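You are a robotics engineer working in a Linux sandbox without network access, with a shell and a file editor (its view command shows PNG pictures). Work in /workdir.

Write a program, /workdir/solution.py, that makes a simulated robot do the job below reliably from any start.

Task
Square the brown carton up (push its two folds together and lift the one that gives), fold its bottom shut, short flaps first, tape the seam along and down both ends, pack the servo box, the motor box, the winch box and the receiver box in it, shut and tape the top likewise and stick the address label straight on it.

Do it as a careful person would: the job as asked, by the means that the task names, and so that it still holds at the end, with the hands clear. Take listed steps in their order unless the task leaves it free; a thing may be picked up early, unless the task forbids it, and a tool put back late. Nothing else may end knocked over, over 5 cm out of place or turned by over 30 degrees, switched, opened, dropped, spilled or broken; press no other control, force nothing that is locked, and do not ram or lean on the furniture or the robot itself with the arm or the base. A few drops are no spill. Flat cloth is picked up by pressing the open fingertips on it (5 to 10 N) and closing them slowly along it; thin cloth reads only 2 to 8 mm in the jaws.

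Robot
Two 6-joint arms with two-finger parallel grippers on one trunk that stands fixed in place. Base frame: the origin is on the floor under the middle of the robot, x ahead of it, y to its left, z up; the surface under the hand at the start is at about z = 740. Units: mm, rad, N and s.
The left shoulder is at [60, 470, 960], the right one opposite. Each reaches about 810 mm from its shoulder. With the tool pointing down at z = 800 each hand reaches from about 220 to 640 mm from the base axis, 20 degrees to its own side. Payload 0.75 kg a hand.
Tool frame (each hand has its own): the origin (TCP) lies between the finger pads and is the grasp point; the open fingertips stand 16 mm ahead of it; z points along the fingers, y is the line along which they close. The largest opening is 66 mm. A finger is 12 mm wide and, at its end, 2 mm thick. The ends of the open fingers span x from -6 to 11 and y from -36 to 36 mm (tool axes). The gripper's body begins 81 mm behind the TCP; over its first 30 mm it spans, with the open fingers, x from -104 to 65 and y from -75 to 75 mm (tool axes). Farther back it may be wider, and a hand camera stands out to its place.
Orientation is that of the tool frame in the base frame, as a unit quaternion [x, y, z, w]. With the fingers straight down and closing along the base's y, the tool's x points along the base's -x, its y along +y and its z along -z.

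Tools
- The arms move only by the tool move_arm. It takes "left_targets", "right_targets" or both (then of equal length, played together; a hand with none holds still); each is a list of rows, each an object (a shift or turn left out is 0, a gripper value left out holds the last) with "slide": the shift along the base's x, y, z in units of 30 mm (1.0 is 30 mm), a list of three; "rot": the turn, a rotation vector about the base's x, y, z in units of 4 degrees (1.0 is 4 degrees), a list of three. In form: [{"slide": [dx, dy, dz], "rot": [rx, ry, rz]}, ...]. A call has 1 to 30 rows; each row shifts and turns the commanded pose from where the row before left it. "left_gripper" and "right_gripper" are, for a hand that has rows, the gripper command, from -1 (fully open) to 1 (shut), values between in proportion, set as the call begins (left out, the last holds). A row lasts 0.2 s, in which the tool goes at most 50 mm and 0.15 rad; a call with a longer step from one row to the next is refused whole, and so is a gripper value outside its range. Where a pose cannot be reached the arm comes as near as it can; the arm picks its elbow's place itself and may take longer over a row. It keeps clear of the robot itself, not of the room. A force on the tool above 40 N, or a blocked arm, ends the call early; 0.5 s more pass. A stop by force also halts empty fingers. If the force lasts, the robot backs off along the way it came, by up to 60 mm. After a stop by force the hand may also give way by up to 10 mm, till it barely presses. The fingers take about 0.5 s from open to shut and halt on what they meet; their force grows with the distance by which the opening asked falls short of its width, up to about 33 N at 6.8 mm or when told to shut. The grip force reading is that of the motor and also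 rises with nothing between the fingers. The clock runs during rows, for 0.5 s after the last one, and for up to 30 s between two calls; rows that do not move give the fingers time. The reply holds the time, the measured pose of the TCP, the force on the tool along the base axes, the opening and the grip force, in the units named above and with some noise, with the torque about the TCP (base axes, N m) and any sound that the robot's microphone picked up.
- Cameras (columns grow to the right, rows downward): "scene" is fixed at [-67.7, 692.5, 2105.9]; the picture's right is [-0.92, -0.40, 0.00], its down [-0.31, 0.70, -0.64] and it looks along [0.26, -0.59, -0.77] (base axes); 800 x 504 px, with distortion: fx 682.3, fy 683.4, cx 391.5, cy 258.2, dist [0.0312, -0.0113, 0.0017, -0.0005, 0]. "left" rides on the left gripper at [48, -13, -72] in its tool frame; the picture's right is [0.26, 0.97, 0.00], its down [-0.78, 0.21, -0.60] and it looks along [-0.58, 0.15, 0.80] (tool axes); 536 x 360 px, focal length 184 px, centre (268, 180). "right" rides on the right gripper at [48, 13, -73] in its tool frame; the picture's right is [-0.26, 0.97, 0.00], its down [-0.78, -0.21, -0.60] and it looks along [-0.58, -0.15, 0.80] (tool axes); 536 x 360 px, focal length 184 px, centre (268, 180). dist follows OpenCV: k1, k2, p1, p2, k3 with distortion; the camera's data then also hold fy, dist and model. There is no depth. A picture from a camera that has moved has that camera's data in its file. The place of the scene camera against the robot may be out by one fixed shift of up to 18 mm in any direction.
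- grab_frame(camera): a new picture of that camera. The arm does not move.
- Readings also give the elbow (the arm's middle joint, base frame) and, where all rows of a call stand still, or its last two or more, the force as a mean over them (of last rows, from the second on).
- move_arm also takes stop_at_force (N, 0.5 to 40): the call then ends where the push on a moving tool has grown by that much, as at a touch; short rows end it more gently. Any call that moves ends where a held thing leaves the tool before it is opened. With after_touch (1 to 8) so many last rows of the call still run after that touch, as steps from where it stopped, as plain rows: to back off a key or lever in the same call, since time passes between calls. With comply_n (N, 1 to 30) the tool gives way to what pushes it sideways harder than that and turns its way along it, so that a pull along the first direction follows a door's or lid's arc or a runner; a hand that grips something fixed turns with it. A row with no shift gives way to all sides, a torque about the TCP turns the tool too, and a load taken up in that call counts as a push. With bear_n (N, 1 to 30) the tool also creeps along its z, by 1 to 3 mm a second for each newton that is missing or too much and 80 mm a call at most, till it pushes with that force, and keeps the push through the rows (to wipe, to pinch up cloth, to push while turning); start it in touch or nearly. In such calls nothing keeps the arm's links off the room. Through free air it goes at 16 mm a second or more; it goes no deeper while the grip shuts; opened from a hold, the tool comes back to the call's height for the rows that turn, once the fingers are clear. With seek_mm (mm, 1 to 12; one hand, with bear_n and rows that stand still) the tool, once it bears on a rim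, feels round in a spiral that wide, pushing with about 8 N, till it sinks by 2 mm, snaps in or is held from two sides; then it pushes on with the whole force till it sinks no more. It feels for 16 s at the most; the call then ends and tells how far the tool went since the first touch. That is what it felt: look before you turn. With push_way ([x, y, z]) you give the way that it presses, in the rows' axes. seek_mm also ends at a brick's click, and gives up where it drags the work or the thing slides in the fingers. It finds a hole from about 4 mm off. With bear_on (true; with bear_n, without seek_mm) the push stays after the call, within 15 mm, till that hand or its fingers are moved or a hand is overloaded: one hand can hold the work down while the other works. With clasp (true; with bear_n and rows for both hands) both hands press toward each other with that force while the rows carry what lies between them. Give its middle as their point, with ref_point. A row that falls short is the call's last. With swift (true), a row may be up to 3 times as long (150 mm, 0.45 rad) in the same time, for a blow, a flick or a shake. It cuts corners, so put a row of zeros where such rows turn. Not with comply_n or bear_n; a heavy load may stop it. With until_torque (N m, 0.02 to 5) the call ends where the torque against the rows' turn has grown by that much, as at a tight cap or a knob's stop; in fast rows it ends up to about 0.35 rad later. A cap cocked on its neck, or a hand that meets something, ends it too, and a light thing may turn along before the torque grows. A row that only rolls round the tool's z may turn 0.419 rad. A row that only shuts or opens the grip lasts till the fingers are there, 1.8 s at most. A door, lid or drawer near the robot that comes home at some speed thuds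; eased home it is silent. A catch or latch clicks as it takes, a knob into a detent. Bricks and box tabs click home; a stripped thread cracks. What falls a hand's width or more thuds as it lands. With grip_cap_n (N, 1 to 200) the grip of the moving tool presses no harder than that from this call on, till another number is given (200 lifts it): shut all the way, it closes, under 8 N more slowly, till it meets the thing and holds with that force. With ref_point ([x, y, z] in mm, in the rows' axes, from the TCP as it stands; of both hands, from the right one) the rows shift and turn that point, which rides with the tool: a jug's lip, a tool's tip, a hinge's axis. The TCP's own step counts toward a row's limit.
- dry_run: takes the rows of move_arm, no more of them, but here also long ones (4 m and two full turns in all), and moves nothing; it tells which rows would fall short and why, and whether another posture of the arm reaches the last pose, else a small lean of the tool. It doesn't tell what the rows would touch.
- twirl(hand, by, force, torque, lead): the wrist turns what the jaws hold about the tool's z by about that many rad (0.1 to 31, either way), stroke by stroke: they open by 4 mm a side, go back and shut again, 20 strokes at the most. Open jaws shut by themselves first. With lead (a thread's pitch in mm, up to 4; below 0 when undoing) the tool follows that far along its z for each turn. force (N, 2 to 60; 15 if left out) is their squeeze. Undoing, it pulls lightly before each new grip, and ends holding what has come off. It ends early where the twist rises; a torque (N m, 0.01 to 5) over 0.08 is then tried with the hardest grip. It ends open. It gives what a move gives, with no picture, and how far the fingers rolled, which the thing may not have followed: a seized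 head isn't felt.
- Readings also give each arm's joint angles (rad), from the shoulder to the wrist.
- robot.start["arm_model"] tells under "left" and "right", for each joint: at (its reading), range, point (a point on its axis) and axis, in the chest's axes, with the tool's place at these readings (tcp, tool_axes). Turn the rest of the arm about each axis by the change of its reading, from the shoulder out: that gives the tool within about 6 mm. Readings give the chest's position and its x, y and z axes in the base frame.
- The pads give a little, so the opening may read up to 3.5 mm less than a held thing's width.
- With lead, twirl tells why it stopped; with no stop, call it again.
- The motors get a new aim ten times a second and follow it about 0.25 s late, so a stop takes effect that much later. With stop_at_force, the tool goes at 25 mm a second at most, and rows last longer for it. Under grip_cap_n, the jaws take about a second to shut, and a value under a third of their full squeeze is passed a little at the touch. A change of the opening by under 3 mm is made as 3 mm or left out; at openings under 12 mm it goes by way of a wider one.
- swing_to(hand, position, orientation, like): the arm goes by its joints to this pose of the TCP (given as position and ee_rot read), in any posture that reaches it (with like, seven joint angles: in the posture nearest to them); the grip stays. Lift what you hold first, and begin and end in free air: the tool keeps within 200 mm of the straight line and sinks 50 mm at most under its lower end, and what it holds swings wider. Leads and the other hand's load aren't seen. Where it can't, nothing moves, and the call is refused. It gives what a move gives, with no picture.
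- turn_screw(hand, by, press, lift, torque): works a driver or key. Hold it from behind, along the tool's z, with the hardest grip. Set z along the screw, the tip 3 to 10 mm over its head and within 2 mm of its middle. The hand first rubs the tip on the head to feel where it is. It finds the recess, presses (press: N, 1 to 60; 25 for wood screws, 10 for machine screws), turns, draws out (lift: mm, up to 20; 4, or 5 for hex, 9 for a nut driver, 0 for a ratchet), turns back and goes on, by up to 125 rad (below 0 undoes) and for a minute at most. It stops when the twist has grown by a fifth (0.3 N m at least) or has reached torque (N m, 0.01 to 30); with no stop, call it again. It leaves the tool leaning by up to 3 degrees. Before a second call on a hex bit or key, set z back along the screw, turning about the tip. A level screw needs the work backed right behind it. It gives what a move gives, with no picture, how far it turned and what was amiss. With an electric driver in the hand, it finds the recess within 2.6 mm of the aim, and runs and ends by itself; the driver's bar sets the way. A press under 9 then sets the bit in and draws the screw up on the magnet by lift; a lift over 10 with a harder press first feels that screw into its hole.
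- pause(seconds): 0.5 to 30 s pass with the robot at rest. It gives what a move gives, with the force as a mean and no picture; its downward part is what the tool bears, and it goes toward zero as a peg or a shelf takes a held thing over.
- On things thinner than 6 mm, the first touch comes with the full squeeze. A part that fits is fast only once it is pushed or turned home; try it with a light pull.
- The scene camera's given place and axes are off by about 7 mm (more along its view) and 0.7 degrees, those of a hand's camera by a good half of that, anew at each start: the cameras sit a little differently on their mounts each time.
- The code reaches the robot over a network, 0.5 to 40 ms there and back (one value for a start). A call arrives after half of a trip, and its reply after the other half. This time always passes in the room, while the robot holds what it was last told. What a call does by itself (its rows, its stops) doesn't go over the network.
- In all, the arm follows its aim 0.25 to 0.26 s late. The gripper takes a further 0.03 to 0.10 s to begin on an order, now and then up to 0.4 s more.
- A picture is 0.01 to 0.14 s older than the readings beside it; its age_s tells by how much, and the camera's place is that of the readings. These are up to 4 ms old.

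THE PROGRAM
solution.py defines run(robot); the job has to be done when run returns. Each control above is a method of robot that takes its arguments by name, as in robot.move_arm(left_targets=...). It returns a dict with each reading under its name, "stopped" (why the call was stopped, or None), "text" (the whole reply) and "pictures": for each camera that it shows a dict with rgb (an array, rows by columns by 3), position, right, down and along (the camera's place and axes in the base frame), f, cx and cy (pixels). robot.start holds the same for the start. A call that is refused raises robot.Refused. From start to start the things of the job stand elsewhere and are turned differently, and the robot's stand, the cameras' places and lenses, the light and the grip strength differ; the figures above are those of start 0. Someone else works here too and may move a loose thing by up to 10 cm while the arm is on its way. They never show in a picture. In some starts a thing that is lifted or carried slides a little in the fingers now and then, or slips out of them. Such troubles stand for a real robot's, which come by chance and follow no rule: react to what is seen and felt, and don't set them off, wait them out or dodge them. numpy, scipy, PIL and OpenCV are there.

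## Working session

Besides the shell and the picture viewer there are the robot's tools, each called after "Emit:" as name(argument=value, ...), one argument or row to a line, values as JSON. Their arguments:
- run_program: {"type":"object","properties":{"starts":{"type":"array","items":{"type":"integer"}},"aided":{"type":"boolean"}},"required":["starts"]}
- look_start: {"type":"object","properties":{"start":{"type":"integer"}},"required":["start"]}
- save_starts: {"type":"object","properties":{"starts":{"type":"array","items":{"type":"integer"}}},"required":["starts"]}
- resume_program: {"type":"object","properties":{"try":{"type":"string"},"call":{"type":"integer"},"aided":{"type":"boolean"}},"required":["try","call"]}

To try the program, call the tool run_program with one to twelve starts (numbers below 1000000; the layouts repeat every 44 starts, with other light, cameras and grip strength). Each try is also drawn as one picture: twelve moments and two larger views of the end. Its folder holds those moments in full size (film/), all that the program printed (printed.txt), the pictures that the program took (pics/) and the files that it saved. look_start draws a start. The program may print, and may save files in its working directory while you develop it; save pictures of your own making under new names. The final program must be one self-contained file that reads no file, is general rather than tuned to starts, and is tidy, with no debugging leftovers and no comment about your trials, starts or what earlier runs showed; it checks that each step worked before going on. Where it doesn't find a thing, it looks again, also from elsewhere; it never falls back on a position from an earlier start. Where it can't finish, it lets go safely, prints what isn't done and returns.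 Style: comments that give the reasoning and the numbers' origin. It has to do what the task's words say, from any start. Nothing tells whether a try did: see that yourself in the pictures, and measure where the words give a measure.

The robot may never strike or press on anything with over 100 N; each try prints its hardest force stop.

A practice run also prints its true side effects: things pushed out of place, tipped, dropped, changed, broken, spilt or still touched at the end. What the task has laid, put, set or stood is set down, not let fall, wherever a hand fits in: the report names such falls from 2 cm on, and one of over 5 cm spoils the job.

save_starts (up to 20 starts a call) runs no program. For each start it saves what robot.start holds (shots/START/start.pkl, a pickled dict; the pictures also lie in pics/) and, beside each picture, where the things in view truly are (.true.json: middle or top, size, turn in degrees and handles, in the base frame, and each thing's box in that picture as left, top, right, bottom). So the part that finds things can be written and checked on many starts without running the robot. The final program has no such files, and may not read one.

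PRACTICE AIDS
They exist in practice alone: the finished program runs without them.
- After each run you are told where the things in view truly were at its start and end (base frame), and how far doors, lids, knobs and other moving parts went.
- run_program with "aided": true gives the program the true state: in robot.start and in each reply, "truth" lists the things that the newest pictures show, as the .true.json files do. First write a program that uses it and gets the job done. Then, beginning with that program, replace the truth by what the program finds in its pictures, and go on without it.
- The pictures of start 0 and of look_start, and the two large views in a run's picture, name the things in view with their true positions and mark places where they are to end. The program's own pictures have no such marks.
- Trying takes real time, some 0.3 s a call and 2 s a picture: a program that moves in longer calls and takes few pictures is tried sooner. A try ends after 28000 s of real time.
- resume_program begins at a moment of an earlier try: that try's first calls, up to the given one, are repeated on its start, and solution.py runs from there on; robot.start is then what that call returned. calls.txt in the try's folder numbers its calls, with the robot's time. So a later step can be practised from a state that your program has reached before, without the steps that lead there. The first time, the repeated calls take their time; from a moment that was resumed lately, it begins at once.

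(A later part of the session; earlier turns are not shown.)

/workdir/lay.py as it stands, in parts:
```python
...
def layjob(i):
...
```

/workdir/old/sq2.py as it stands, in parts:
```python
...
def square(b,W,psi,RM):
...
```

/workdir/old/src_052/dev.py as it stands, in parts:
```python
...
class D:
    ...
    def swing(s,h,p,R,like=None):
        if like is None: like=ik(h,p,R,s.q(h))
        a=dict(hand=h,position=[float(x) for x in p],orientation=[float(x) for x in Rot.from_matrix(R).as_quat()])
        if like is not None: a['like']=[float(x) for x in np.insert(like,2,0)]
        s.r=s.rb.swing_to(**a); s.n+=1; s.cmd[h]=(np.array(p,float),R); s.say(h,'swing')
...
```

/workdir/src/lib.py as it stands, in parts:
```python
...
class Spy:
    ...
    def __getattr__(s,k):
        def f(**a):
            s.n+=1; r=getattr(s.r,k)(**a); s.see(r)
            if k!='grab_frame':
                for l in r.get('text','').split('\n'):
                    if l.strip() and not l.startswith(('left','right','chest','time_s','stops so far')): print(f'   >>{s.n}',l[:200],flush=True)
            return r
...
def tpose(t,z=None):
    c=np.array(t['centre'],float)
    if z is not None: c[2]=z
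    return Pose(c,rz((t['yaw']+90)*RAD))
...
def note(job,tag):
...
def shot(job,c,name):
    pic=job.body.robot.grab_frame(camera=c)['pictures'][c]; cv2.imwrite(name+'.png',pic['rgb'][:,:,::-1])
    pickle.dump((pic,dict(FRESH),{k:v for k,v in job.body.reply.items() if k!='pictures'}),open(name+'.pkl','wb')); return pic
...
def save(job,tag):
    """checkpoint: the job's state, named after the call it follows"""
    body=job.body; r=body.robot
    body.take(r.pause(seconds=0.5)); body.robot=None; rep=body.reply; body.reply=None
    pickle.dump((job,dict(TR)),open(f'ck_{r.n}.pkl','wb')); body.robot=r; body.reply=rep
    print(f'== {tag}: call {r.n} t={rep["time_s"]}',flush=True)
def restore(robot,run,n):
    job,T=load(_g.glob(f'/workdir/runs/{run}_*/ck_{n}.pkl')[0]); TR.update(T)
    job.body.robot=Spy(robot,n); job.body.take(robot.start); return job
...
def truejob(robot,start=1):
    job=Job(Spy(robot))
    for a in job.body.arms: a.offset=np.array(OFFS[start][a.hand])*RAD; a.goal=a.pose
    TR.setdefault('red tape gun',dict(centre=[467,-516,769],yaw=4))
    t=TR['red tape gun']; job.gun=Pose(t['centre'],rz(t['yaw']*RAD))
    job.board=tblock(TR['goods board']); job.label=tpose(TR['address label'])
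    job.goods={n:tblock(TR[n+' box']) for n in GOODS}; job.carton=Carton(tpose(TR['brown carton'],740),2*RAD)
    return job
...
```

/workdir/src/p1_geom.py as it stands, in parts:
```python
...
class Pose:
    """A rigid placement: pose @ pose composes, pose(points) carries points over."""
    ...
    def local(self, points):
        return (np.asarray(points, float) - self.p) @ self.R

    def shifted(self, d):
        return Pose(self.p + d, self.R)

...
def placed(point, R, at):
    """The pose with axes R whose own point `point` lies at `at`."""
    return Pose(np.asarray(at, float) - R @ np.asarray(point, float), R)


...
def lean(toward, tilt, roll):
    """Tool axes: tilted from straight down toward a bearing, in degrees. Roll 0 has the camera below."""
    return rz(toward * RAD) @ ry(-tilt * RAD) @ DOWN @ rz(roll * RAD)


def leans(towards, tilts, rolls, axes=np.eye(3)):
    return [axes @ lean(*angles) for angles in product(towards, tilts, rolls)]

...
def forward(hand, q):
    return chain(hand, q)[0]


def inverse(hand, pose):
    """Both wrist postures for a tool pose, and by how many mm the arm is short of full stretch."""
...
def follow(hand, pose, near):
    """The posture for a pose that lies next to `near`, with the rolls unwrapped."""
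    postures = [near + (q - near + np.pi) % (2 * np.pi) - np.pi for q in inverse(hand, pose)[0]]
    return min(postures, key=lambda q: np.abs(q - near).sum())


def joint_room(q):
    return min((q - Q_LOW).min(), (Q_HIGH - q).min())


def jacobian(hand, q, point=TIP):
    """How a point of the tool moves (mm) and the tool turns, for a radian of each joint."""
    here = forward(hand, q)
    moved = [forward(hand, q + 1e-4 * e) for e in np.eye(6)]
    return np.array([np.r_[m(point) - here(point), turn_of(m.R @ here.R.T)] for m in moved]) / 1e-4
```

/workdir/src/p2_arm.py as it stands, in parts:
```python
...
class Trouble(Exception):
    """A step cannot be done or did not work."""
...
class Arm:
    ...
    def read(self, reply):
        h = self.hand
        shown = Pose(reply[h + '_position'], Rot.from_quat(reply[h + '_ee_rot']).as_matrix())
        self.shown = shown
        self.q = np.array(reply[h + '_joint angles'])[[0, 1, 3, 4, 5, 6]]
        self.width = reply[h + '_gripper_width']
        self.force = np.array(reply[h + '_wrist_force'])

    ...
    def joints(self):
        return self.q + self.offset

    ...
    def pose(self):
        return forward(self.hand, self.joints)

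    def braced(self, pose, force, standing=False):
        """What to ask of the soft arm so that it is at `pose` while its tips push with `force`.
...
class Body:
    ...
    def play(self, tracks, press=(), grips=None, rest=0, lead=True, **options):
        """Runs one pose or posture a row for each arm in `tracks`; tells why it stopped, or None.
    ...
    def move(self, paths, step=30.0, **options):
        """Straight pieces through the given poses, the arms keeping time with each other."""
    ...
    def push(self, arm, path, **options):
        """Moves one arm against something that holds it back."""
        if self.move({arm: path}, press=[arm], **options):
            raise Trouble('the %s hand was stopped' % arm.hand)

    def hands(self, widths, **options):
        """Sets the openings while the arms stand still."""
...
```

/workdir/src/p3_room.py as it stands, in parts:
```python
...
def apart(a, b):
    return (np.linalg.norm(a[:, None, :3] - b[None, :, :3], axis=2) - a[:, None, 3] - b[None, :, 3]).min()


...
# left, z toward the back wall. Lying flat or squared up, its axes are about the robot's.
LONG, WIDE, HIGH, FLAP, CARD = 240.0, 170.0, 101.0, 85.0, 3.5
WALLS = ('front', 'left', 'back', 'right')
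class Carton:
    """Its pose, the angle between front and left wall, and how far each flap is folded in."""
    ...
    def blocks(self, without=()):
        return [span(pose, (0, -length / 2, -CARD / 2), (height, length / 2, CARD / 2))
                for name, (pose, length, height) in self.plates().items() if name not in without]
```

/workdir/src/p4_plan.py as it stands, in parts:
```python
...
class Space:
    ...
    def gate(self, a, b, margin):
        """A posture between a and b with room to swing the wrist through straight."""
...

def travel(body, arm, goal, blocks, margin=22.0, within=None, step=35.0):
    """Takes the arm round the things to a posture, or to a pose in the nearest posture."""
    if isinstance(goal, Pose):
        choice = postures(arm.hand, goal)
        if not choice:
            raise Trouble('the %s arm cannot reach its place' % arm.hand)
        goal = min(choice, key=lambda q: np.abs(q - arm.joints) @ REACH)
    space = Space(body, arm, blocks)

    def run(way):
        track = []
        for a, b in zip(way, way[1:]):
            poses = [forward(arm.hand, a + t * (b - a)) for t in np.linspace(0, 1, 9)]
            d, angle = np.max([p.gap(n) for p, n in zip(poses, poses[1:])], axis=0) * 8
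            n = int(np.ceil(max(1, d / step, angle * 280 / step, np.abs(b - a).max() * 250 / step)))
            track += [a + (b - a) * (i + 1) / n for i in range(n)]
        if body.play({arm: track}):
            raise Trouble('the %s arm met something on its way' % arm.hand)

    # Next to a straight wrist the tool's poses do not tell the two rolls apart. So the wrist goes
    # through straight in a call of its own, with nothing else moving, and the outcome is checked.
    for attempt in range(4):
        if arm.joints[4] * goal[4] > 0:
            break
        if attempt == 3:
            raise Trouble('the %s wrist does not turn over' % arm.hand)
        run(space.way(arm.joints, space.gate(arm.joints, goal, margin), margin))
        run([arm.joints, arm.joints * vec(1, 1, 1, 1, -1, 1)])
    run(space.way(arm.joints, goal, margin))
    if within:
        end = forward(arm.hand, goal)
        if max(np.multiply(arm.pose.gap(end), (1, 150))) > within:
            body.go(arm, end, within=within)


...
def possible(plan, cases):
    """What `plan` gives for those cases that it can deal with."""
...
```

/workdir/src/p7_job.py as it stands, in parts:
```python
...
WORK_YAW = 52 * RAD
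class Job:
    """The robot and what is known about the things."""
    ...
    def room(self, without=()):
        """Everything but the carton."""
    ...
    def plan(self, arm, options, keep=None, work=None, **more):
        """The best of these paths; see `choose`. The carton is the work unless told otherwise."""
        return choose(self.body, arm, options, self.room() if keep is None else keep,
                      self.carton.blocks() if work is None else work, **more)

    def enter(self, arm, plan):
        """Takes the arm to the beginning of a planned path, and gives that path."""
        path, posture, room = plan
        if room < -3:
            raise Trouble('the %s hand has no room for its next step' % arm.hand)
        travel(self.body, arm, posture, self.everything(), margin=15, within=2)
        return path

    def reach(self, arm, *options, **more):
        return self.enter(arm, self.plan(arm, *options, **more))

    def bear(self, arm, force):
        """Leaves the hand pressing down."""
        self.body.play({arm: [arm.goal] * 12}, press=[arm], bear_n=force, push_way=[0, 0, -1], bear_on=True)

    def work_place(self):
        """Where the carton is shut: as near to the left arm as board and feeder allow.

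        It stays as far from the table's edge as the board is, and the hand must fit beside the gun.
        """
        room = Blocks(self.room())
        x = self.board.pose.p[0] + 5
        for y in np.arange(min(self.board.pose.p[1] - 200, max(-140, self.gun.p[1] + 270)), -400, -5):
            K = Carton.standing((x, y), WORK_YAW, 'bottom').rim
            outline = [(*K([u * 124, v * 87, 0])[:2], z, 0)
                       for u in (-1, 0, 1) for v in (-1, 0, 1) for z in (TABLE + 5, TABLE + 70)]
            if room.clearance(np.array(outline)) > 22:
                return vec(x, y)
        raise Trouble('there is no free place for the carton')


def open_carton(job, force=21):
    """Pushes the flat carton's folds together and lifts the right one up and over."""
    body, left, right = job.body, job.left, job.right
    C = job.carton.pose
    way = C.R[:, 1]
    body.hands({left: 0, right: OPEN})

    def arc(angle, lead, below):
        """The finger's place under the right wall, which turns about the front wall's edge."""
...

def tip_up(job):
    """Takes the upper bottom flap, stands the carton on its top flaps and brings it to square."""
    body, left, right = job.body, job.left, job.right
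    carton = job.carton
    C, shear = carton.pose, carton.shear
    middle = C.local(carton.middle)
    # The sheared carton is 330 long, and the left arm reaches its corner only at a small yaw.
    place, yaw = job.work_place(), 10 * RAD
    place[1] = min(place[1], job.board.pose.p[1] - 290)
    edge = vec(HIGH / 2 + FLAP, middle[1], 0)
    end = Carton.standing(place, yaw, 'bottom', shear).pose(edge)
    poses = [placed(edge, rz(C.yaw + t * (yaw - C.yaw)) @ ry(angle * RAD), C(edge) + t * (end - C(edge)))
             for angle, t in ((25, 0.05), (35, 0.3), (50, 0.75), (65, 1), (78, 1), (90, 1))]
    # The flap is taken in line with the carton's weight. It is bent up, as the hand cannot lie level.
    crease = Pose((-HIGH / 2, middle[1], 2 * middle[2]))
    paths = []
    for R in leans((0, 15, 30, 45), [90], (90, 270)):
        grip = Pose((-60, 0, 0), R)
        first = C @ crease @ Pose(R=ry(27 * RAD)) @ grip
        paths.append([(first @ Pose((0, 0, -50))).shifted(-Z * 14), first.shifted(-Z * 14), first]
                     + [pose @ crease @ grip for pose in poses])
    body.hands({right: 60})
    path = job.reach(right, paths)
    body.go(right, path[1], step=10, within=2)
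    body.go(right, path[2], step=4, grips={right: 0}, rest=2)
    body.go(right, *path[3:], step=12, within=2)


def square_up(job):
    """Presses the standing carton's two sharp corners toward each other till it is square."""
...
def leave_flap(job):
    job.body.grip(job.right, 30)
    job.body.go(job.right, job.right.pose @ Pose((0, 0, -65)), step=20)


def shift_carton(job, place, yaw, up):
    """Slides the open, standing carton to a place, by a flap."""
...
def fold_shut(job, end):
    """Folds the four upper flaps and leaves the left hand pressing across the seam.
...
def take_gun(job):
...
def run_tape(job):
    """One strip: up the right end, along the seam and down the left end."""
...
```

Emit:
run_program(
  starts=[1],
  aided=true,
)

```text
start 1: the program ran to its end; ended at 41 s after 36 calls; force stops 0; side effects: none; picture: runs/063_start1/film.png
truly, at the start (base frame, mm): brown carton middle [395.0, -148.0, 742.0], turned -90.0 degrees; servo box middle [289.0, 159.0, 765.0], turned -96.0 degrees; brown carton inside top [350.0, -148.0, 828.0], turned -90.0 degrees; motor box middle [279.0, 59.0, 769.0], turned -96.0 degrees; winch box middle [382.0, 149.0, 767.0], turned -96.0 degrees; receiver box middle [372.0, 50.0, 761.0], turned -96.0 degrees; address label middle [519.0, 82.0, 815.0], turned -90.0 degrees; goods board middle [331.0, 104.0, 744.0], turned -96.0 degrees; brown carton back wall middle [395.0, -318.0, 752.0], turned to 178.0 degrees (shut 90.0, open 0.0); brown carton back bottom flap middle [301.0, -318.0, 752.0], turned to 0.0 degrees (shut 90.0, open 0.0); brown carton left wall middle [395.0, -113.0, 749.0], turned to 2.0 degrees (shut 90.0, open 0.0); brown carton front bottom flap middle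 [301.0, -148.0, 742.0], turned to 0.0 degrees (shut 90.0, open 0.0); brown carton left bottom flap middle [305.0, -113.0, 749.0], turned to 0.0 degrees (shut 90.0, open 0.0); brown carton right wall middle [395.0, -353.0, 745.0], turned to 2.0 degrees (shut 90.0, open 0.0); brown carton right bottom flap middle [305.0, -353.0, 745.0], turned to -0.0 degrees (shut 90.0, open 0.0); brown carton back top flap middle [489.0, -318.0, 752.0], turned to 0.0 degrees (shut 90.0, open 0.0)
truly, at the end (base frame, mm): brown carton middle [410.0, -139.0, 742.0], turned -89.0 degrees; servo box middle [289.0, 159.0, 765.0], turned -96.0 degrees; brown carton inside top [365.0, -140.0, 829.0], turned -89.0 degrees; motor box middle [279.0, 59.0, 769.0], turned -96.0 degrees; winch box middle [382.0, 149.0, 767.0], turned -96.0 degrees; receiver box middle [372.0, 50.0, 761.0], turned -96.0 degrees; address label middle [519.0, 82.0, 815.0], turned -90.0 degrees; brown carton left bottom flap middle [319.0, -106.0, 749.0], turned to -0.3 degrees (shut 90.0, open 0.0); brown carton right bottom flap middle [325.0, -346.0, 745.0], turned to 0.4 degrees (shut 90.0, open 0.0); goods board middle [331.0, 104.0, 744.0], turned -96.0 degrees; brown carton front bottom flap middle [316.0, -141.0, 742.0], turned to -0.0 degrees (shut 90.0, open 0.0); brown carton left wall middle [409.0, -104.0, 749.0], turned to 2.0 degrees (shut 90.0, open 0.0); brown carton back bottom flap middle [320.0, -311.0, 752.0], turned to -0.1 degrees (shut 90.0, open 0.0); brown carton right wall middle [414.0, -344.0, 745.0], turned to 2.0 degrees (shut 90.0, open 0.0); brown carton back wall middle [414.0, -309.0, 752.0], turned to 178.0 degrees (shut 90.0, open 0.0); red tape gun middle [467.0, -518.0,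 769.0], turned 1.0 degrees
truly, parts that move: brown carton back wall turns from 90 (shut) to 0 (open) degrees: 178 at the start, 178 to 178 on the way, 178 at the end; brown carton back bottom flap turns from 90 (shut) to 0 (open) degrees: 0 at the start, -0.1 to 0 on the way, -0.1 at the end; brown carton left wall turns from 90 (shut) to 0 (open) degrees: 2 at the start, 2 to 2 on the way, 2 at the end; brown carton front bottom flap turns from 90 (shut) to 0 (open) degrees: 0 at the start, -0.1 to 0 on the way, -0 at the end; brown carton left bottom flap turns from 90 (shut) to 0 (open) degrees: 0 at the start, -0.6 to 0 on the way, -0.3 at the end; brown carton right wall turns from 90 (shut) to 0 (open) degrees: 2 at the start, 2 to 2 on the way, 2 at the end; brown carton right bottom flap turns from 90 (shut) to 0 (open) degrees: -0 at the start, -0 to 0.4 on the way, 0.4 at the end; brown carton back top flap turns from 90 (shut) to 0 (open) degrees: 0 at the start, 0 to 0 on the way, 0 at the end
   left room 7 (-90, 15, 0) slack 99 q5 0.8
[-78.6 126.    4. ] [-8.9 17.3 10.2]
   right room 7 (90, 28, 90) slack 334 q5 0.7
-80 28 [(7, 2, -9, 5, 2.0), (12, 0, -11, 21, 2.0), (20, 1, -16, 14, 2.0)] (2.0, [410.0, -139.0, 742.0])
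```

```bash
cd /workdir; cat > solution.py <<'E'
import sys; sys.path.insert(0,'/workdir/src'); from lib import *
import traceback
def run(robot):
    job=truejob(robot); body,left,right=job.body,job.left,job.right
    body.hands({left:0,right:0})
    def th():
        body.robot.grab_frame(camera='scene'); t=[t['now'] for n,t in FRESH.items() if n.endswith('wall')][0]; return round(min(t,180-t),1),TR['brown carton']['centre']
    C=job.carton.pose; way=C.R[:,1]
    L=job.reach(left,[[placed(TIP,C.R@lean(-90,15,r),C([-64,y,z])) for y,z in ((134,35),(126,3))] for r in (0,180)])
    body.go(left,L[1],step=10,within=2); h=2; L1=left.pose
    for x,a in ((-64,8),(-64,-2),(-64,-12),(-36,-12),(-36,-2),(-36,8)):
        th(); C=tpose(TR['brown carton'],740); y0=C.local(L1(TIP))[1]-126
        RR=job.reach(right,[[placed(TIP,R,C([x,y,z])) for y,z in ((-305,30),(-305,2))] for R in (C.R@rx(a*RAD)@ry(b*RAD)@DOWN@rz(r) for b in (0,) for r in (0,np.pi))])[0].R
        rp=lambda y,z: placed(TIP,RR,C([x,y+y0,z])); out=[]
        for f in (7,12,19):
            body.go(right,rp(-303,h),step=8,within=1.5)
            if body.move({left:[left.braced(L1,-way*f,True)],right:[right.braced(rp(-288,h),way*f)]},press=[left,right],step=4): return
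            z=C.local(right.pose(TIP))[2]
            body.push(right,[right.braced(rp(-287,h+16),way*f)],step=2)
            t=th(); out.append((f,round(z),round(right.force[1]),t[0]))
            body.push(right,[right.braced(rp(-288,h+2),way*f)],step=5); body.move({right:[rp(-305,h+3)],left:[L1]},step=8)
            if t[0]>4: break
        t=th(); print(x,a,out,t,flush=True); body.go(right,rp(-305,30))
        if abs(t[1][1]+148)>16: return
E
```

```text
(no output)
```

Emit:
run_program(
  starts=[1],
  aided=true,
)

```text
start 1: the program ran to its end; ended at 184 s after 185 calls; force stops 0; side effects: post carton is still touched; post carton front bottom is still touched; picture: runs/064_start1/film.png
truly, at the start (base frame, mm): brown carton middle [395.0, -148.0, 742.0], turned -90.0 degrees; servo box middle [289.0, 159.0, 765.0], turned -96.0 degrees; brown carton inside top [350.0, -148.0, 828.0], turned -90.0 degrees; motor box middle [279.0, 59.0, 769.0], turned -96.0 degrees; winch box middle [382.0, 149.0, 767.0], turned -96.0 degrees; receiver box middle [372.0, 50.0, 761.0], turned -96.0 degrees; address label middle [519.0, 82.0, 815.0], turned -90.0 degrees; goods board middle [331.0, 104.0, 744.0], turned -96.0 degrees; brown carton back wall middle [395.0, -318.0, 752.0], turned to 178.0 degrees (shut 90.0, open 0.0); brown carton back bottom flap middle [301.0, -318.0, 752.0], turned to 0.0 degrees (shut 90.0, open 0.0); brown carton left wall middle [395.0, -113.0, 749.0], turned to 2.0 degrees (shut 90.0, open 0.0); brown carton front bottom flap middle [301.0, -148.0, 742.0], turned to 0.0 degrees (shut 90.0, open 0.0); brown carton left bottom flap middle [305.0, -113.0, 749.0], turned to 0.0 degrees (shut 90.0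, open 0.0); brown carton right wall middle [395.0, -353.0, 745.0], turned to 2.0 degrees (shut 90.0, open 0.0); brown carton right bottom flap middle [305.0, -353.0, 745.0], turned to -0.0 degrees (shut 90.0, open 0.0); brown carton back top flap middle [489.0, -318.0, 752.0], turned to 0.0 degrees (shut 90.0, open 0.0)
truly, at the end (base frame, mm): brown carton middle [381.0, -151.0, 742.0], turned -91.0 degrees; servo box middle [289.0, 159.0, 765.0], turned -96.0 degrees; brown carton inside top [336.0, -150.0, 828.0], turned -91.0 degrees; motor box middle [279.0, 59.0, 769.0], turned -96.0 degrees; winch box middle [382.0, 149.0, 767.0], turned -96.0 degrees; receiver box middle [372.0, 50.0, 761.0], turned -96.0 degrees; address label middle [519.0, 82.0, 815.0], turned -90.0 degrees; brown carton left bottom flap middle [292.0, -114.0, 748.0], turned to 0.2 degrees (shut 90.0, open 0.0); brown carton left wall middle [381.0, -116.0, 749.0], turned to 2.0 degrees (shut 90.0, open 0.0); brown carton right bottom flap middle [288.0, -354.0, 745.0], turned to 0.1 degrees (shut 90.0, open 0.0); goods board middle [331.0, 104.0, 744.0], turned -96.0 degrees; brown carton front bottom flap middle [287.0, -149.0, 742.0], turned to 0.1 degrees (shut 90.0, open 0.0); brown carton back wall middle [378.0, -321.0, 752.0], turned to 178.0 degrees (shut 90.0, open 0.0); brown carton back bottom flap middle [284.0, -319.0, 751.0], turned to 0.2 degrees (shut 90.0, open 0.0); red tape gun middle [467.0, -516.0, 769.0], turned 4.0 degrees; brown carton left top flap middle [471.0, -117.0, 749.0], turned to 0.0 degrees (shut 90.0, open 0.0)
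truly, parts that move: brown carton back wall turns from 90 (shut) to 0 (open) degrees: 178 at the start, 172.1 to 178 on the way, 178 at the end; brown carton back bottom flap turns from 90 (shut) to 0 (open) degrees: 0 at the start, -0.2 to 0.5 on the way, 0.2 at the end; brown carton left wall turns from 90 (shut) to 0 (open) degrees: 2 at the start, 2 to 7.9 on the way, 2 at the end; brown carton front bottom flap turns from 90 (shut) to 0 (open) degrees: 0 at the start, 0 to 0.1 on the way, 0.1 at the end; brown carton left bottom flap turns from 90 (shut) to 0 (open) degrees: 0 at the start, 0 to 0.2 on the way, 0.2 at the end; brown carton right wall turns from 90 (shut) to 0 (open) degrees: 2 at the start, 2 to 2 on the way, 2 at the end; brown carton right bottom flap turns from 90 (shut) to 0 (open) degrees: -0 at the start, -0.1 to 0.2 on the way, 0.1 at the end; brown carton back top flap turns from 90 (shut) to 0 (open) degrees: 0 at the start, 0 to 0 on the way, 0 at the end
   left room 15 (-90, 15, 180) slack 94 q5 0.8
   right room 15 (90, 8, 90) slack 332 q5 0.6
-64 8 [(7, 1, -6, 2.0), (12, 3, -9, 2.0), (19, 2, -12, 7.2)] (2.0, [393.0, -145.0, 742.0])
   right room 15 (-89, 2, -90) slack 327 q5 0.6
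-64 -2 [(7, 2, -4, 2.0), (12, 5, -6, 2.0), (19, 5, -12, 2.0)] (2.0, [396.0, -143.0, 742.0])
   right room 15 (-87, 12, -90) slack 310 q5 0.6
-64 -12 [(7, 4, 1, 2.0), (12, -1, -12, 2.0), (19, 5, -17, 2.0)] (2.0, [394.0, -145.0, 745.0])
   right room 15 (-89, 12, -90) slack 294 q5 0.7
-36 -12 [(7, 3, -10, 2.0), (12, 3, -10, 2.0), (19, 5, -14, 7.9)] (2.0, [382.0, -146.0, 742.0])
   right room 15 (-90, 2, -90) slack 316 q5 0.6
-36 -2 [(7, 3, -7, 2.0), (12, 3, -7, 2.0), (19, 3, -16, 7.2)] (2.0, [378.0, -147.0, 742.0])
   right room 15 (90, 8, 90) slack 321 q5 0.6
-36 8 [(7, 2, -7, 2.0), (12, 1, -10, 6.8)] (2.0, [381.0, -150.0, 742.0])
```

```bash
cd /workdir; python3 - <<'E'
s=open('src/p7_job.py').read()
a=s.index("def open_carton(job"); b=s.index("def tip_up(job):")
new='''def under_fold(angle, lead, below):
    """A finger's place (y, z) under the right fold, which turns about the front wall's edge."""
    return -LONG / 2 + lead - WIDE * np.cos(angle * RAD), WIDE * np.sin(angle * RAD) - below


def stop_behind_fold(job, plan):
    """Stands the left fingertips on the table behind the left fold, or the carton slips under them."""
    path = job.enter(job.left, plan)
    job.body.go(job.left, path[1], step=10, within=2)
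    return job.touch(job.left)


def crack_carton(job, skew=0):
    """Pushes the flat carton's folds together and lifts the right one till the walls have given.

    The push opens it only by the 3 mm that its line lies above the lower creases. So the fingers
    stand upright, where they meet both layers, and rock through that.
    """
    body, left, right = job.body, job.left, job.right
    C = job.carton.pose
    way = C.R[:, 1]
    body.hands({left: 0, right: 0})
    # Angle of the walls, lean of the tool and push in N.
    steps = ((1.2, -3, 28), (11, 8, 28), (20, 8, 18), (30, 8, 8), (42, 8, 2))

    def plans(x):
        stops = [[placed(TIP, R, C([x, y, z])) for y, z in ((131, 35), (128, 6))]
                 for R in leans((-60, -75, -90), (12, 18, 24), (0, 150, 180, 210), C.R)]
        pushes = [[placed(TIP, C.R @ rx((across + skew) * RAD) @ ry(along * RAD) @ DOWN @ rz(roll),
                          C([np.clip(x, -34, 34), y, z]))
                   for across, (y, z) in [(-3, (-304, 30)), (-3, (-303, 5))]
                   + [(across, under_fold(a, 2, 1.5 + a / 6)) for a, across, _ in steps]]
                  for along in (0, -15, 15) for roll in (0, np.pi)]
        return job.plan(left, stops), job.plan(right, pushes)

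    stop, path = max(possible(plans, (-34, 0, -64, 34)), key=lambda both: min(8, both[0][2], both[1][2]))
    stop, path = stop_behind_fold(job, stop), job.enter(right, path)
    body.go(right, path[1], step=10, within=2)
    lift = Z * (job.touch(right).p[2] - path[1].p[2] + 5)
    print('lift', lift, C.local(stop(TIP)))
    stopped = body.move({left: [left.braced(stop, -way * force, standing=True) for _, _, force in steps],
                         right: [right.braced(pose.shifted(lift), way * s[2]) for pose, s in zip(path[2:], steps)]},
                        press=body.arms, step=4)
    job.note('given')
    # Flat, the folds are 410 apart; at the last step they are 384 apart.
    given = not stopped and np.linalg.norm(C.local(left.pose(TIP))[1:] - C.local(right.pose(TIP))[1:]) < 400
    print('apart', np.linalg.norm(C.local(left.pose(TIP))[1:] - C.local(right.pose(TIP))[1:]))
    body.move({left: [stop], right: [path[4].shifted(-way * 4), path[1].shifted(Z * 12), path[0].shifted(Z * 40)]}, step=9)
    body.go(left, stop @ Pose((0, 0, -90)), step=20)
    if not given:
        raise Trouble('the folds did not give')


def open_carton(job):
    """Lifts the right fold of the cracked carton up and over, well past square."""
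    body, left, right = job.body, job.left, job.right
    C, shear = job.carton.pose, job.carton.shear / RAD
    body.hands({left: 0, right: OPEN})
    first = under_fold(shear, -16, min(10, 3 * shear - 4))
    rise = [under_fold(a, 14, min(14, a)) for a in np.linspace(shear, 70, 7)]
    # Creases spring back to about half of their largest fold.
    over = [under_fold(83, 10, 14)] + [under_fold(a, 10 - 0.35 * (a - 83), 16) for a in (95, 110, 127, 110, 92)]
    risen = Carton(C, 82 * RAD).blocks()

    def plans(x):
        stops = [[placed(TIP, R, C([x, y, z])) for y, z in ((134, 35), (129, 7))]
                 for R in leans((-75, -90, -105), (30, 35, 42), (30, 120, 150, 180, 210), C.R)]
        pushes = [[placed(TIP - Y * OPEN / 2 * np.sign(R[1, 1]), R, C([np.clip(x, -34, 34), y, z]))
                   for y, z in [np.add(first, (-3, 35)), first] + rise + over]
                  for R in (C.R @ rx(20 * RAD) @ ry(along * RAD) @ DOWN @ rz(roll)
                            for along in (0, -15, 15) for roll in (0, np.pi))]
        return job.plan(left, stops, job.room() + risen), job.plan(right, pushes)

    stop, path = max(possible(plans, (-34, 0, 34, -64, 64, -74)), key=lambda both: min(10, both[0][2], both[1][2]))
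    stop, path = stop_behind_fold(job, stop), job.enter(right, path)
    body.go(right, path[1], step=10, within=2)
    body.push(right, path[2:10], step=6)
    job.note('risen')
    # The other finger now presses on top, so that the table's friction can take the left hand's place.
    job.bear(right, 14)
    job.note('borne')
    body.go(left, stop @ Pose((0, 0, -30)), (stop @ Pose((0, 0, -130))).shifted(C.R @ vec(0, 60, 60)), step=20)
    job.note('left away')
    body.push(right, path[10:13], step=7, bear_n=12, push_way=[0, 0, -1])
    job.note('over')
    body.push(right, path[13:], step=9, bear_n=12, push_way=[0, 0, -1])
    job.note('back')
    body.go(right, *[right.pose.shifted(C.R @ vec(0, y, z)) for y, z in ((-45, 5), (-110, 10), (-120, 70))])


'''
s=s[:a]+new+s[b:]
s=s.replace('''    def work_place(self):''','''    def touch(self, arm):
        """Lets the fingertips down till they rest, and gives the hand's pose there."""
        self.body.push(arm, [arm.goal] * 8, bear_n=4, push_way=[0, 0, -1])
        arm.goal = arm.pose
        return arm.pose

    def work_place(self):''')
open('src/p7_job.py','w').write(s)
E
sed -i 's/^CARD.*//; s/170.0, 101.0, 85.0, 3.5/170.0, 101.0, 85.0, 4.0/' src/p3_room.py
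cat > solution.py <<'E'
import sys; sys.path.insert(0,'/workdir/src'); from lib import *
import traceback
Job.see_carton=true_carton
def run(robot):
    job=truejob(robot)
    try:
        crack_carton(job); job.see_carton(); save(job,'cracked')
        open_carton(job); job.see_carton(); save(job,'opened')
        tip_up(job); leave_flap(job); job.see_carton(); save(job,'tipped')
        square_up(job); job.see_carton(); save(job,'squared')
        shift_carton(job,job.work_place(),WORK_YAW,'bottom'); job.see_carton(); save(job,'shifted')
        fold_shut(job,'bottom'); job.see_carton(); save(job,'folded')
        take_gun(job); save(job,'gun')
        run_tape(job); save(job,'taped'); shot(job,'scene','end')
    except Trouble as e: print('TROUBLE',e,[f.line for f in traceback.extract_tb(e.__traceback__)[:3]])
E
cat > k4.py <<'E'
from lay import *
import traceback
Job.note=lambda *a:None
for i in range(20):
    job,T=layjob(i); print('#',i,end='')
    try: crack_carton(job); job.carton.shear=11*RAD; open_carton(job)
    except Trouble as e: print('TROUBLE',e)
E
python3 k4.py | grep -v '^lift\|^apart' | tr '\n' ' ' | sed 's/#/\n/g' | sed 's/q5 [-0-9.]*//g; s/room//g; s/slack//g; s/  */ /g'
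```

```text
 0 left 7 (-65, 24, 0) 26 right 15 (-174, 15, -169) 293 left 9 (-80, 35, 30) 40 right 15 (85, 20, 90) 270 
 1 left 15 (-75, 12, -150) 75 right 15 (-169, 15, -169) 232 left 11 (-90, 30, -150) 138 right 15 (128, 25, 125) 151 
 2 left 15 (-73, 24, -150) 75 right 15 (-88, 3, -90) 239 left 13 (-88, 30, 180) 81 right 15 (92, 20, 90) 175 
 3 left 15 (-97, 12, -150) 137 right 15 (-176, 15, -169) 277 left 13 (-97, 35, 120) 190 right 15 (121, 25, 125) 136 
 4 left 15 (-89, 12, -150) 106 right 15 (-168, 15, -169) 255 left 13 (-89, 30, 180) 159 right 15 (129, 25, 125) 162 
 5 left 15 (-75, 24, -150) 73 right 15 (-169, 15, -169) 236 left 10 (-75, 30, -150) 93 right 15 (128, 25, 125) 177 
 6 left 15 (-56, 12, 0) 101 right 15 (-165, 15, -169) 162 left 12 (-101, 35, 120) 132 right 15 (132, 25, 125) 79 
 7 left 15 (-78, 18, -180) 54 right 15 (-172, 15, -169) 202 left 13 (-78, 35, 120) 80 right 15 (125, 25, 125) 95 
 8 left 15 (-65, 24, -150) 59 right 15 (-174, 15, -169) 196 left 14 (-95, 35, -180) 59 right 15 (123, 25, 125) 116 
 9 left 15 (-60, 18, 0) 68 right 15 (-169, 15, -169) 185 left 10 (-75, 30, -150) 104 right 15 (128, 25, 125) 111 
 10 left 15 (-81, 24, -150) 71 right 15 (-175, 15, -169) 283 left 11 (-96, 30, 180) 75 right 15 (122, 25, 125) 205 
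 11 left 15 (-55, 12, 0) 65 right 15 (-85, 3, -90) 192 left 12 (-85, 30, 180) 111 right 15 (95, 20, 90) 120 
 12 left 15 (-59, 18, 0) 71 right 15 (-168, 15, -169) 208 left 12 (-104, 35, 120) 85 right 15 (129, 25, 125) 141 
 13 left 15 (-56, 18, -150) 69 right 15 (-86, 3, -90) 181 left 10 (-71, 30, 180) 103 right 15 (56, 25, 55) 159 
 14 left 15 (-51, 12, 0) 118 right 15 (-2, 15, -11) 263 left 12 (-96, 35, 120) 162 right 8 (61, 25, 55) 174 
 15 left 15 (-68, 24, -150) 75 right 15 (-177, 15, -169) 260 left 15 (-98, 35, 180) 76 right 15 (120, 25, 125) 168 
 16 left 13 (-60, 12, -150) 159 right 15 (-169, 15, -169) 207 left 6 (-90, 30, -150) 215 right 15 (128, 25, 125) 87 
 17 left 15 (-64, 24, -150) 31 right 15 (0, 15, -11) 221 left 12 (-79, 30, 180) 44 right 12 (63, 25, 55) 205 
 18 left 14 (-75, 24, -150) 52 right 15 (-169, 15, -169) 136 left 10 (-75, 30, -150) 70 right 15 (128, 25, 125) 68 
 19 left 15 (-59, 24, -150) 33 right 15 (-168, 15, -169) 178 left 12 (-74, 35, 150) 49 MOCK: out of reach left [ 456.7 -144. 895.3] [ 1. 0.9 1.1 -3.5 0. 2.3] right 15 (129, 25, 125) 146 
```

```bash
cd /workdir; python3 - <<'E'
s=open('src/p4_plan.py').read()
a=s.index("    def run(way):"); b=s.index("    # Next to a straight wrist")
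s=s[:a]+s[b:]
s=s.replace("run(space.way(arm.joints, space.gate(arm.joints, goal, margin), margin))","swing(body, arm, space.way(arm.joints, space.gate(arm.joints, goal, margin), margin), step)")
s=s.replace("run([arm.joints, arm.joints * vec(1, 1, 1, 1, -1, 1)])","swing(body, arm, [arm.joints, arm.joints * vec(1, 1, 1, 1, -1, 1)], step)")
s=s.replace("run(space.way(arm.joints, goal, margin))","swing(body, arm, space.way(arm.joints, goal, margin), step)")
s=s.replace("def travel(body",'''def swing(body, arm, way, step=35.0):
    """Moves the arm through these postures, straight in its joints."""
    track = []
    for a, b in zip(way, way[1:]):
        poses = [forward(arm.hand, a + t * (b - a)) for t in np.linspace(0, 1, 9)]
        d, angle = np.max([p.gap(n) for p, n in zip(poses, poses[1:])], axis=0) * 8
        n = int(np.ceil(max(1, d / step, angle * 280 / step, np.abs(b - a).max() * 250 / step)))
        track += [a + (b - a) * (i + 1) / n for i in range(n)]
    if body.play({arm: track}):
        raise Trouble('the %s arm met something on its way' % arm.hand)


def retreat(body, arm, *shifts, step=18.0):
    """Takes the fingertips away by these steps. Where the wrist would come straight or to a stop, it is kept stiff."""
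    way = [arm.joints]
    for shift in shifts:
        n = int(np.linalg.norm(shift) / 20) + 1
        for _ in range(n):
            before = way[-1]
            aim = forward(arm.hand, before).shifted(shift / n)
            q = follow(arm.hand, aim, before)
            if (q[4] * np.sign(before[4]) < min(0.3, abs(before[4])) or joint_room(q) < min(0.08, joint_room(before))
                    or inverse(arm.hand, aim)[1] < 8):
                q = before.copy()
                for _ in range(5):
                    J = jacobian(arm.hand, q)[:3, :3]
                    q[:3] += np.linalg.solve(J @ J.T + 900 * np.eye(3), J @ (aim(TIP) - forward(arm.hand, q)(TIP)))
            way.append(q)
    swing(body, arm, way, step + 3)


def travel(body''')
open('src/p4_plan.py','w').write(s)
s=open('src/p7_job.py').read()
s=s.replace("    body.go(left, stop @ Pose((0, 0, -90)), step=20)\n","    retreat(body, left, -90 * stop.R[:, 2])\n")
s=s.replace("    body.go(left, stop @ Pose((0, 0, -30)), (stop @ Pose((0, 0, -130))).shifted(C.R @ vec(0, 60, 60)), step=20)\n","    retreat(body, left, -50 * stop.R[:, 2], C.R @ vec(0, 120, 130))\n")
open('src/p7_job.py','w').write(s)
E
python3 k4.py | grep  'MOCK\|TROUBLE'
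```

```text
(no output)
```

Emit:
run_program(
  starts=[1],
  aided=true,
)

```text
start 1: the program ran to its end; ended at 33 s after 23 calls; force stops 1, the hardest at 42 N; side effects: none; picture: runs/065_start1/film.png
truly, at the start (base frame, mm): brown carton middle [395.0, -148.0, 742.0], turned -90.0 degrees; servo box middle [289.0, 159.0, 765.0], turned -96.0 degrees; brown carton inside top [350.0, -148.0, 828.0], turned -90.0 degrees; motor box middle [279.0, 59.0, 769.0], turned -96.0 degrees; winch box middle [382.0, 149.0, 767.0], turned -96.0 degrees; receiver box middle [372.0, 50.0, 761.0], turned -96.0 degrees; address label middle [519.0, 82.0, 815.0], turned -90.0 degrees; goods board middle [331.0, 104.0, 744.0], turned -96.0 degrees; brown carton back wall middle [395.0, -318.0, 752.0], turned to 178.0 degrees (shut 90.0, open 0.0); brown carton back bottom flap middle [301.0, -318.0, 752.0], turned to 0.0 degrees (shut 90.0, open 0.0); brown carton left wall middle [395.0, -113.0, 749.0], turned to 2.0 degrees (shut 90.0, open 0.0); brown carton front bottom flap middle [301.0, -148.0, 742.0], turned to 0.0 degrees (shut 90.0, open 0.0); brown carton left bottom flap middle [305.0, -113.0, 749.0], turned to 0.0 degrees (shut 90.0, open 0.0); brown carton right wall middle [395.0, -353.0, 745.0], turned to 2.0 degrees (shut 90.0, open 0.0); brown carton right bottom flap middle [305.0, -353.0, 745.0], turned to -0.0 degrees (shut 90.0, open 0.0); brown carton back top flap middle [489.0, -318.0, 752.0], turned to 0.0 degrees (shut 90.0, open 0.0)
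truly, at the end (base frame, mm): brown carton middle [394.0, -149.0, 742.0], turned -92.0 degrees; servo box middle [289.0, 159.0, 765.0], turned -96.0 degrees; brown carton inside top [350.0, -148.0, 828.0], turned -92.0 degrees; motor box middle [279.0, 59.0, 769.0], turned -96.0 degrees; winch box middle [382.0, 149.0, 767.0], turned -96.0 degrees; receiver box middle [372.0, 50.0, 761.0], turned -96.0 degrees; address label middle [519.0, 82.0, 815.0], turned -90.0 degrees; goods board middle [331.0, 104.0, 744.0], turned -96.0 degrees; brown carton right bottom flap middle [298.0, -351.0, 745.0], turned to -0.1 degrees (shut 90.0, open 0.0); red tape gun middle [467.0, -516.0, 769.0], turned 4.0 degrees; brown carton back wall middle [389.0, -319.0, 752.0], turned to 178.0 degrees (shut 90.0, open 0.0); brown carton left bottom flap middle [305.0, -111.0, 749.0], turned to 0.0 degrees (shut 90.0, open 0.0); brown carton left wall middle [395.0, -114.0, 749.0], turned to 2.0 degrees (shut 90.0, open 0.0); brown carton right top flap middle [477.0, -357.0, 745.0], turned to -0.1 degrees (shut 90.0, open 0.0); brown carton back bottom flap middle [295.0, -316.0, 751.0], turned to 0.1 degrees (shut 90.0, open 0.0); brown carton front bottom flap middle [300.0, -146.0, 742.0], turned to 0.1 degrees (shut 90.0, open 0.0)
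truly, parts that move: brown carton back wall turns from 90 (shut) to 0 (open) degrees: 178 at the start, 173.9 to 178 on the way, 178 at the end; brown carton back bottom flap turns from 90 (shut) to 0 (open) degrees: 0 at the start, 0 to 0.1 on the way, 0.1 at the end; brown carton left wall turns from 90 (shut) to 0 (open) degrees: 2 at the start, 2 to 6.1 on the way, 2 at the end; brown carton front bottom flap turns from 90 (shut) to 0 (open) degrees: 0 at the start, 0 to 0.2 on the way, 0.1 at the end; brown carton left bottom flap turns from 90 (shut) to 0 (open) degrees: 0 at the start, 0 to 0 on the way, 0 at the end; brown carton right wall turns from 90 (shut) to 0 (open) degrees: 2 at the start, 2 to 6.1 on the way, 6.1 at the end; brown carton right bottom flap turns from 90 (shut) to 0 (open) degrees: -0 at the start, -0.1 to -0 on the way, -0.1 at the end; brown carton back top flap turns from 90 (shut) to 0 (open) degrees: 0 at the start, 0 to 0.1 on the way, 0.1 at the end
   left room 15 (-75, 12, -150) slack 75 q5 0.9
   right room 15 (-169, 15, -169) slack 232 q5 0.9
lift [0.  0.  0.7] [-31.3 122.7   4.4]
   >>20 stopped in row 23 (left hand): the force on the tool passed its limit at 42 N (the readings are from after the stop); the commanded pose is now the measured one
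  20 given R[370, -442, 775] F[1, -1, 4] C[400, -235, 751] yaw 0 x[1.0, 0.0, 0.0] W6 
apart 418.44460691636937
TROUBLE the folds did not give ["crack_carton(job); job.see_carton(); save(job,'cracked')", "raise Trouble('the folds did not give')"]
```

```bash
cd /workdir; python3 - <<'E'
s=open('src/p7_job.py').read()
s=s.replace("def crack_carton(job, skew=0):","def crack_carton(job, force=21, skew=0):")
s=s.replace("steps = ((1.2, -3, 28), (11, 8, 28), (20, 8, 18), (30, 8, 8), (42, 8, 2))","steps = ((1.2, -2, force), (7, 6, force), (16, 8, 0.6 * force), (29, 8, 6), (42, 8, 2))")
s=s.replace("((131, 35), (128, 6))","((132, 35), (130, 5))").replace("((134, 35), (129, 7))","((134, 35), (130, 7))")
s=s.replace("[(-3, (-304, 30)), (-3, (-303, 5))]","[(-2, (-304, 30)), (-2, (-303, 5))]").replace("under_fold(a, 2, 1.5 + a / 6)","under_fold(a, 4, 1.5 + a / 6)")
s=s.replace("-way * force, standing=True) for _, _, force in steps]","-way * s[2], standing=True) for s in steps]")
open('src/p7_job.py','w').write(s)
s=open('src/lib.py').read()
s=s.replace("""                    if l.strip() and not""","""                    if l.startswith('stopped'): l=l[:75]+' L%s R%s'%(np.round(r['left_wrist_force']),np.round(r['right_wrist_force']))
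                    if l.strip() and not""")
open('src/lib.py','w').write(s)
E
```

```text
(no output)
```

Emit:
run_program(
  starts=[1],
  aided=true,
)

```text
start 1: the program ran to its end; ended at 107 s after 75 calls; force stops 1, the hardest at 47 N; side effects: none; picture: runs/066_start1/film.png
truly, at the start (base frame, mm): brown carton middle [395.0, -148.0, 742.0], turned -90.0 degrees; servo box middle [289.0, 159.0, 765.0], turned -96.0 degrees; brown carton inside top [350.0, -148.0, 828.0], turned -90.0 degrees; motor box middle [279.0, 59.0, 769.0], turned -96.0 degrees; winch box middle [382.0, 149.0, 767.0], turned -96.0 degrees; receiver box middle [372.0, 50.0, 761.0], turned -96.0 degrees; address label middle [519.0, 82.0, 815.0], turned -90.0 degrees; goods board middle [331.0, 104.0, 744.0], turned -96.0 degrees; brown carton back wall middle [395.0, -318.0, 752.0], turned to 178.0 degrees (shut 90.0, open 0.0); brown carton back bottom flap middle [301.0, -318.0, 752.0], turned to 0.0 degrees (shut 90.0, open 0.0); brown carton left wall middle [395.0, -113.0, 749.0], turned to 2.0 degrees (shut 90.0, open 0.0); brown carton front bottom flap middle [301.0, -148.0, 742.0], turned to 0.0 degrees (shut 90.0, open 0.0); brown carton left bottom flap middle [305.0, -113.0, 749.0], turned to 0.0 degrees (shut 90.0, open 0.0); brown carton right wall middle [395.0, -353.0, 745.0], turned to 2.0 degrees (shut 90.0, open 0.0); brown carton right bottom flap middle [305.0, -353.0, 745.0], turned to -0.0 degrees (shut 90.0, open 0.0); brown carton back top flap middle [489.0, -318.0, 752.0], turned to 0.0 degrees (shut 90.0, open 0.0)
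truly, at the end (base frame, mm): brown carton middle [504.0, -251.0, 742.0], turned -89.0 degrees; servo box middle [289.0, 164.0, 765.0], turned -96.0 degrees; motor box middle [278.0, 66.0, 769.0], turned -95.0 degrees; winch box middle [382.0, 154.0, 767.0], turned -96.0 degrees; receiver box middle [372.0, 55.0, 761.0], turned -96.0 degrees; address label middle [519.0, 82.0, 815.0], turned -90.0 degrees; brown carton back bottom flap middle [418.0, -250.0, 940.0], turned to -34.7 degrees (shut 90.0, open 0.0); goods board middle [330.0, 110.0, 744.0], turned -96.0 degrees; brown carton back wall middle [504.0, -249.0, 915.0], turned to 89.4 degrees (shut 90.0, open 0.0); brown carton left bottom flap middle [413.0, -130.0, 829.0], turned to 1.2 degrees (shut 90.0, open 0.0); brown carton back top flap middle [598.0, -248.0, 916.0], turned to -1.0 degrees (shut 90.0, open 0.0); brown carton left wall middle [503.0, -128.0, 829.0], turned to 90.6 degrees (shut 90.0, open 0.0); label feeder middle [545.0, 82.0, 777.0], turned -90.0 degrees; brown carton right bottom flap middle [416.0, -373.0, 829.0], turned to -0.1 degrees (shut 90.0, open 0.0); brown carton left top flap middle [593.0, -128.0, 829.0], turned to 1.2 degrees (shut 90.0, open 0.0); brown carton right wall middle [506.0, -372.0, 829.0], turned to 90.6 degrees (shut 90.0, open 0.0)
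truly, parts that move: brown carton back wall turns from 90 (shut) to 0 (open) degrees: 178 at the start, 45 to 178 on the way, 89.4 at the end; brown carton back bottom flap turns from 90 (shut) to 0 (open) degrees: 0 at the start, -72.5 to 14.5 on the way, -34.7 at the end; brown carton left wall turns from 90 (shut) to 0 (open) degrees: 2 at the start, 2 to 135 on the way, 90.6 at the end; brown carton front bottom flap turns from 90 (shut) to 0 (open) degrees: 0 at the start, 0 to 1.7 on the way, 1 at the end; brown carton left bottom flap turns from 90 (shut) to 0 (open) degrees: 0 at the start, 0 to 1.3 on the way, 1.2 at the end; brown carton right wall turns from 90 (shut) to 0 (open) degrees: 2 at the start, 2 to 135 on the way, 90.6 at the end; brown carton right bottom flap turns from 90 (shut) to 0 (open) degrees: -0 at the start, -0.1 to -0 on the way, -0.1 at the end; brown carton back top flap turns from 90 (shut) to 0 (open) degrees: 0 at the start, -8.2 to 0 on the way, -1 at the end
   left room 15 (-60, 12, -150) slack 79 q5 0.9
   right room 15 (-173, 15, -172) slack 232 q5 0.9
lift [0.  0.  1.7] [-33.3 130.5   3.1]
  20 given R[366, -400, 837] F[-2, -12, -1] C[384, -207, 795] yaw 1 x[1.0, 0.02, 0.0] W37 
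apart 398.3317551201155
  see C[381, -228, 753] yaw 0 x[1.0, 0.0, 0.0] W8 
== cracked: call 27 t=38.2
   left room 5 (-105, 30, 120) slack 132 q5 0.7
   right room 15 (128, 25, 125) slack 159 q5 1.0
  44 risen R[349, -247, 905] F[-7, -7, 2] C[385, -149, 829] yaw 1 x[1.0, 0.02, -0.0] W85 
  46 borne R[349, -243, 904] F[4, -1, 18] C[385, -147, 829] yaw 1 x[1.0, 0.02, 0.0] W87 
  48 left away R[349, -243, 904] F[5, -1, 17] C[385, -147, 829] yaw 1 x[1.0, 0.02, 0.0] W87 
  50 over R[354, -144, 855] F[-12, -22, 26] C[387, -95, 804] yaw 1 x[1.0, 0.01, 0.01] W135 fb=2 bt=-8
  52 back R[344, -215, 853] F[8, 10, 11] C[380, -162, 804] yaw 0 x[1.0, 0.0, -0.0] W135 
   >>54 stopped in row 2 (right hand): the force on the tool passed its limit at 47 L[ 1.  1. -1.] R[ 0. -3.  5.]
  see C[380, -162, 804] yaw -0 x[1.0, -0.0, 0.0] W135 
== opened: call 58 t=81.1
   right room 15 (0, 63, -90) slack 104 q5 1.2
  see C[504, -250, 829] yaw 1 x[1.0, 0.01, -0.0] W91 bb=-35
== tipped: call 74 t=105.6
TROUBLE the right arm has no posture for its next step ["square_up(job); job.see_carton(); save(job,'squared')", 'held = take_flap(job, [flap], [-80], way)', 'path = job.reach(right, paths)']
```

```bash
cd /workdir; python3 - <<'E'
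s=open('src/p7_job.py').read()
s=s.replace("""    over = [under_fold(83, 10, 14)] + [under_fold(a, 10 - 0.35 * (a - 83), 16) for a in (95, 110, 127, 110, 92)]
""","""    # Meanwhile it is slid to the right, to keep its left wall off the goods.
    over = [under_fold(a, slid - CARD / np.sin(a * RAD) + 18 / np.tan(a * RAD), below)
            for a, slid, below in ((83, 10, 14), (95, 8, 15), (108, 5, 16), (134, -35, 20),
                                   (120, -35, 18), (105, -35, 16), (92, -35, 12), (90, -36, 2))]
""")
s=s.replace("""    body.push(right, path[10:13], step=7, bear_n=12, push_way=[0, 0, -1])
    job.note('over')
    body.push(right, path[13:], step=9, bear_n=12, push_way=[0, 0, -1])
    job.note('back')
    body.go(right, *[right.pose.shifted(C.R @ vec(0, y, z)) for y, z in ((-45, 5), (-110, 10), (-120, 70))])
""","""    body.push(right, path[10:12], step=7, bear_n=10, push_way=[0, 0, -1])
    job.note('past')
    body.push(right, path[12:13], step=7)
    job.note('over')
    body.push(right, path[13:15], step=7)
    job.note('back')
    body.push(right, path[15:], step=3)
    job.note('back')
    retreat(body, right, C.R @ vec(0, -12, 12), Z * 60)
""")
s=s.replace("< 400\n    print('apart', np.linalg.norm(C.local(left.pose(TIP))[1:] - C.local(right.pose(TIP))[1:]))","< 408\n    print('apart', np.linalg.norm(C.local(left.pose(TIP))[1:] - C.local(right.pose(TIP))[1:]))")
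open('src/p7_job.py','w').write(s)
E
cat > solution.py <<'E'
import sys; sys.path.insert(0,'/workdir/src'); from lib import *
import traceback
Job.see_carton=true_carton
def run(robot):
    job=restore(robot,'066',27)
    try:
        open_carton(job); job.see_carton(); save(job,'opened')
        tip_up(job); leave_flap(job); job.see_carton(); save(job,'tipped')
    except Trouble as e: print('TROUBLE',e,[f.line for f in traceback.extract_tb(e.__traceback__)[:3]])
E
```

```text
(no output)
```

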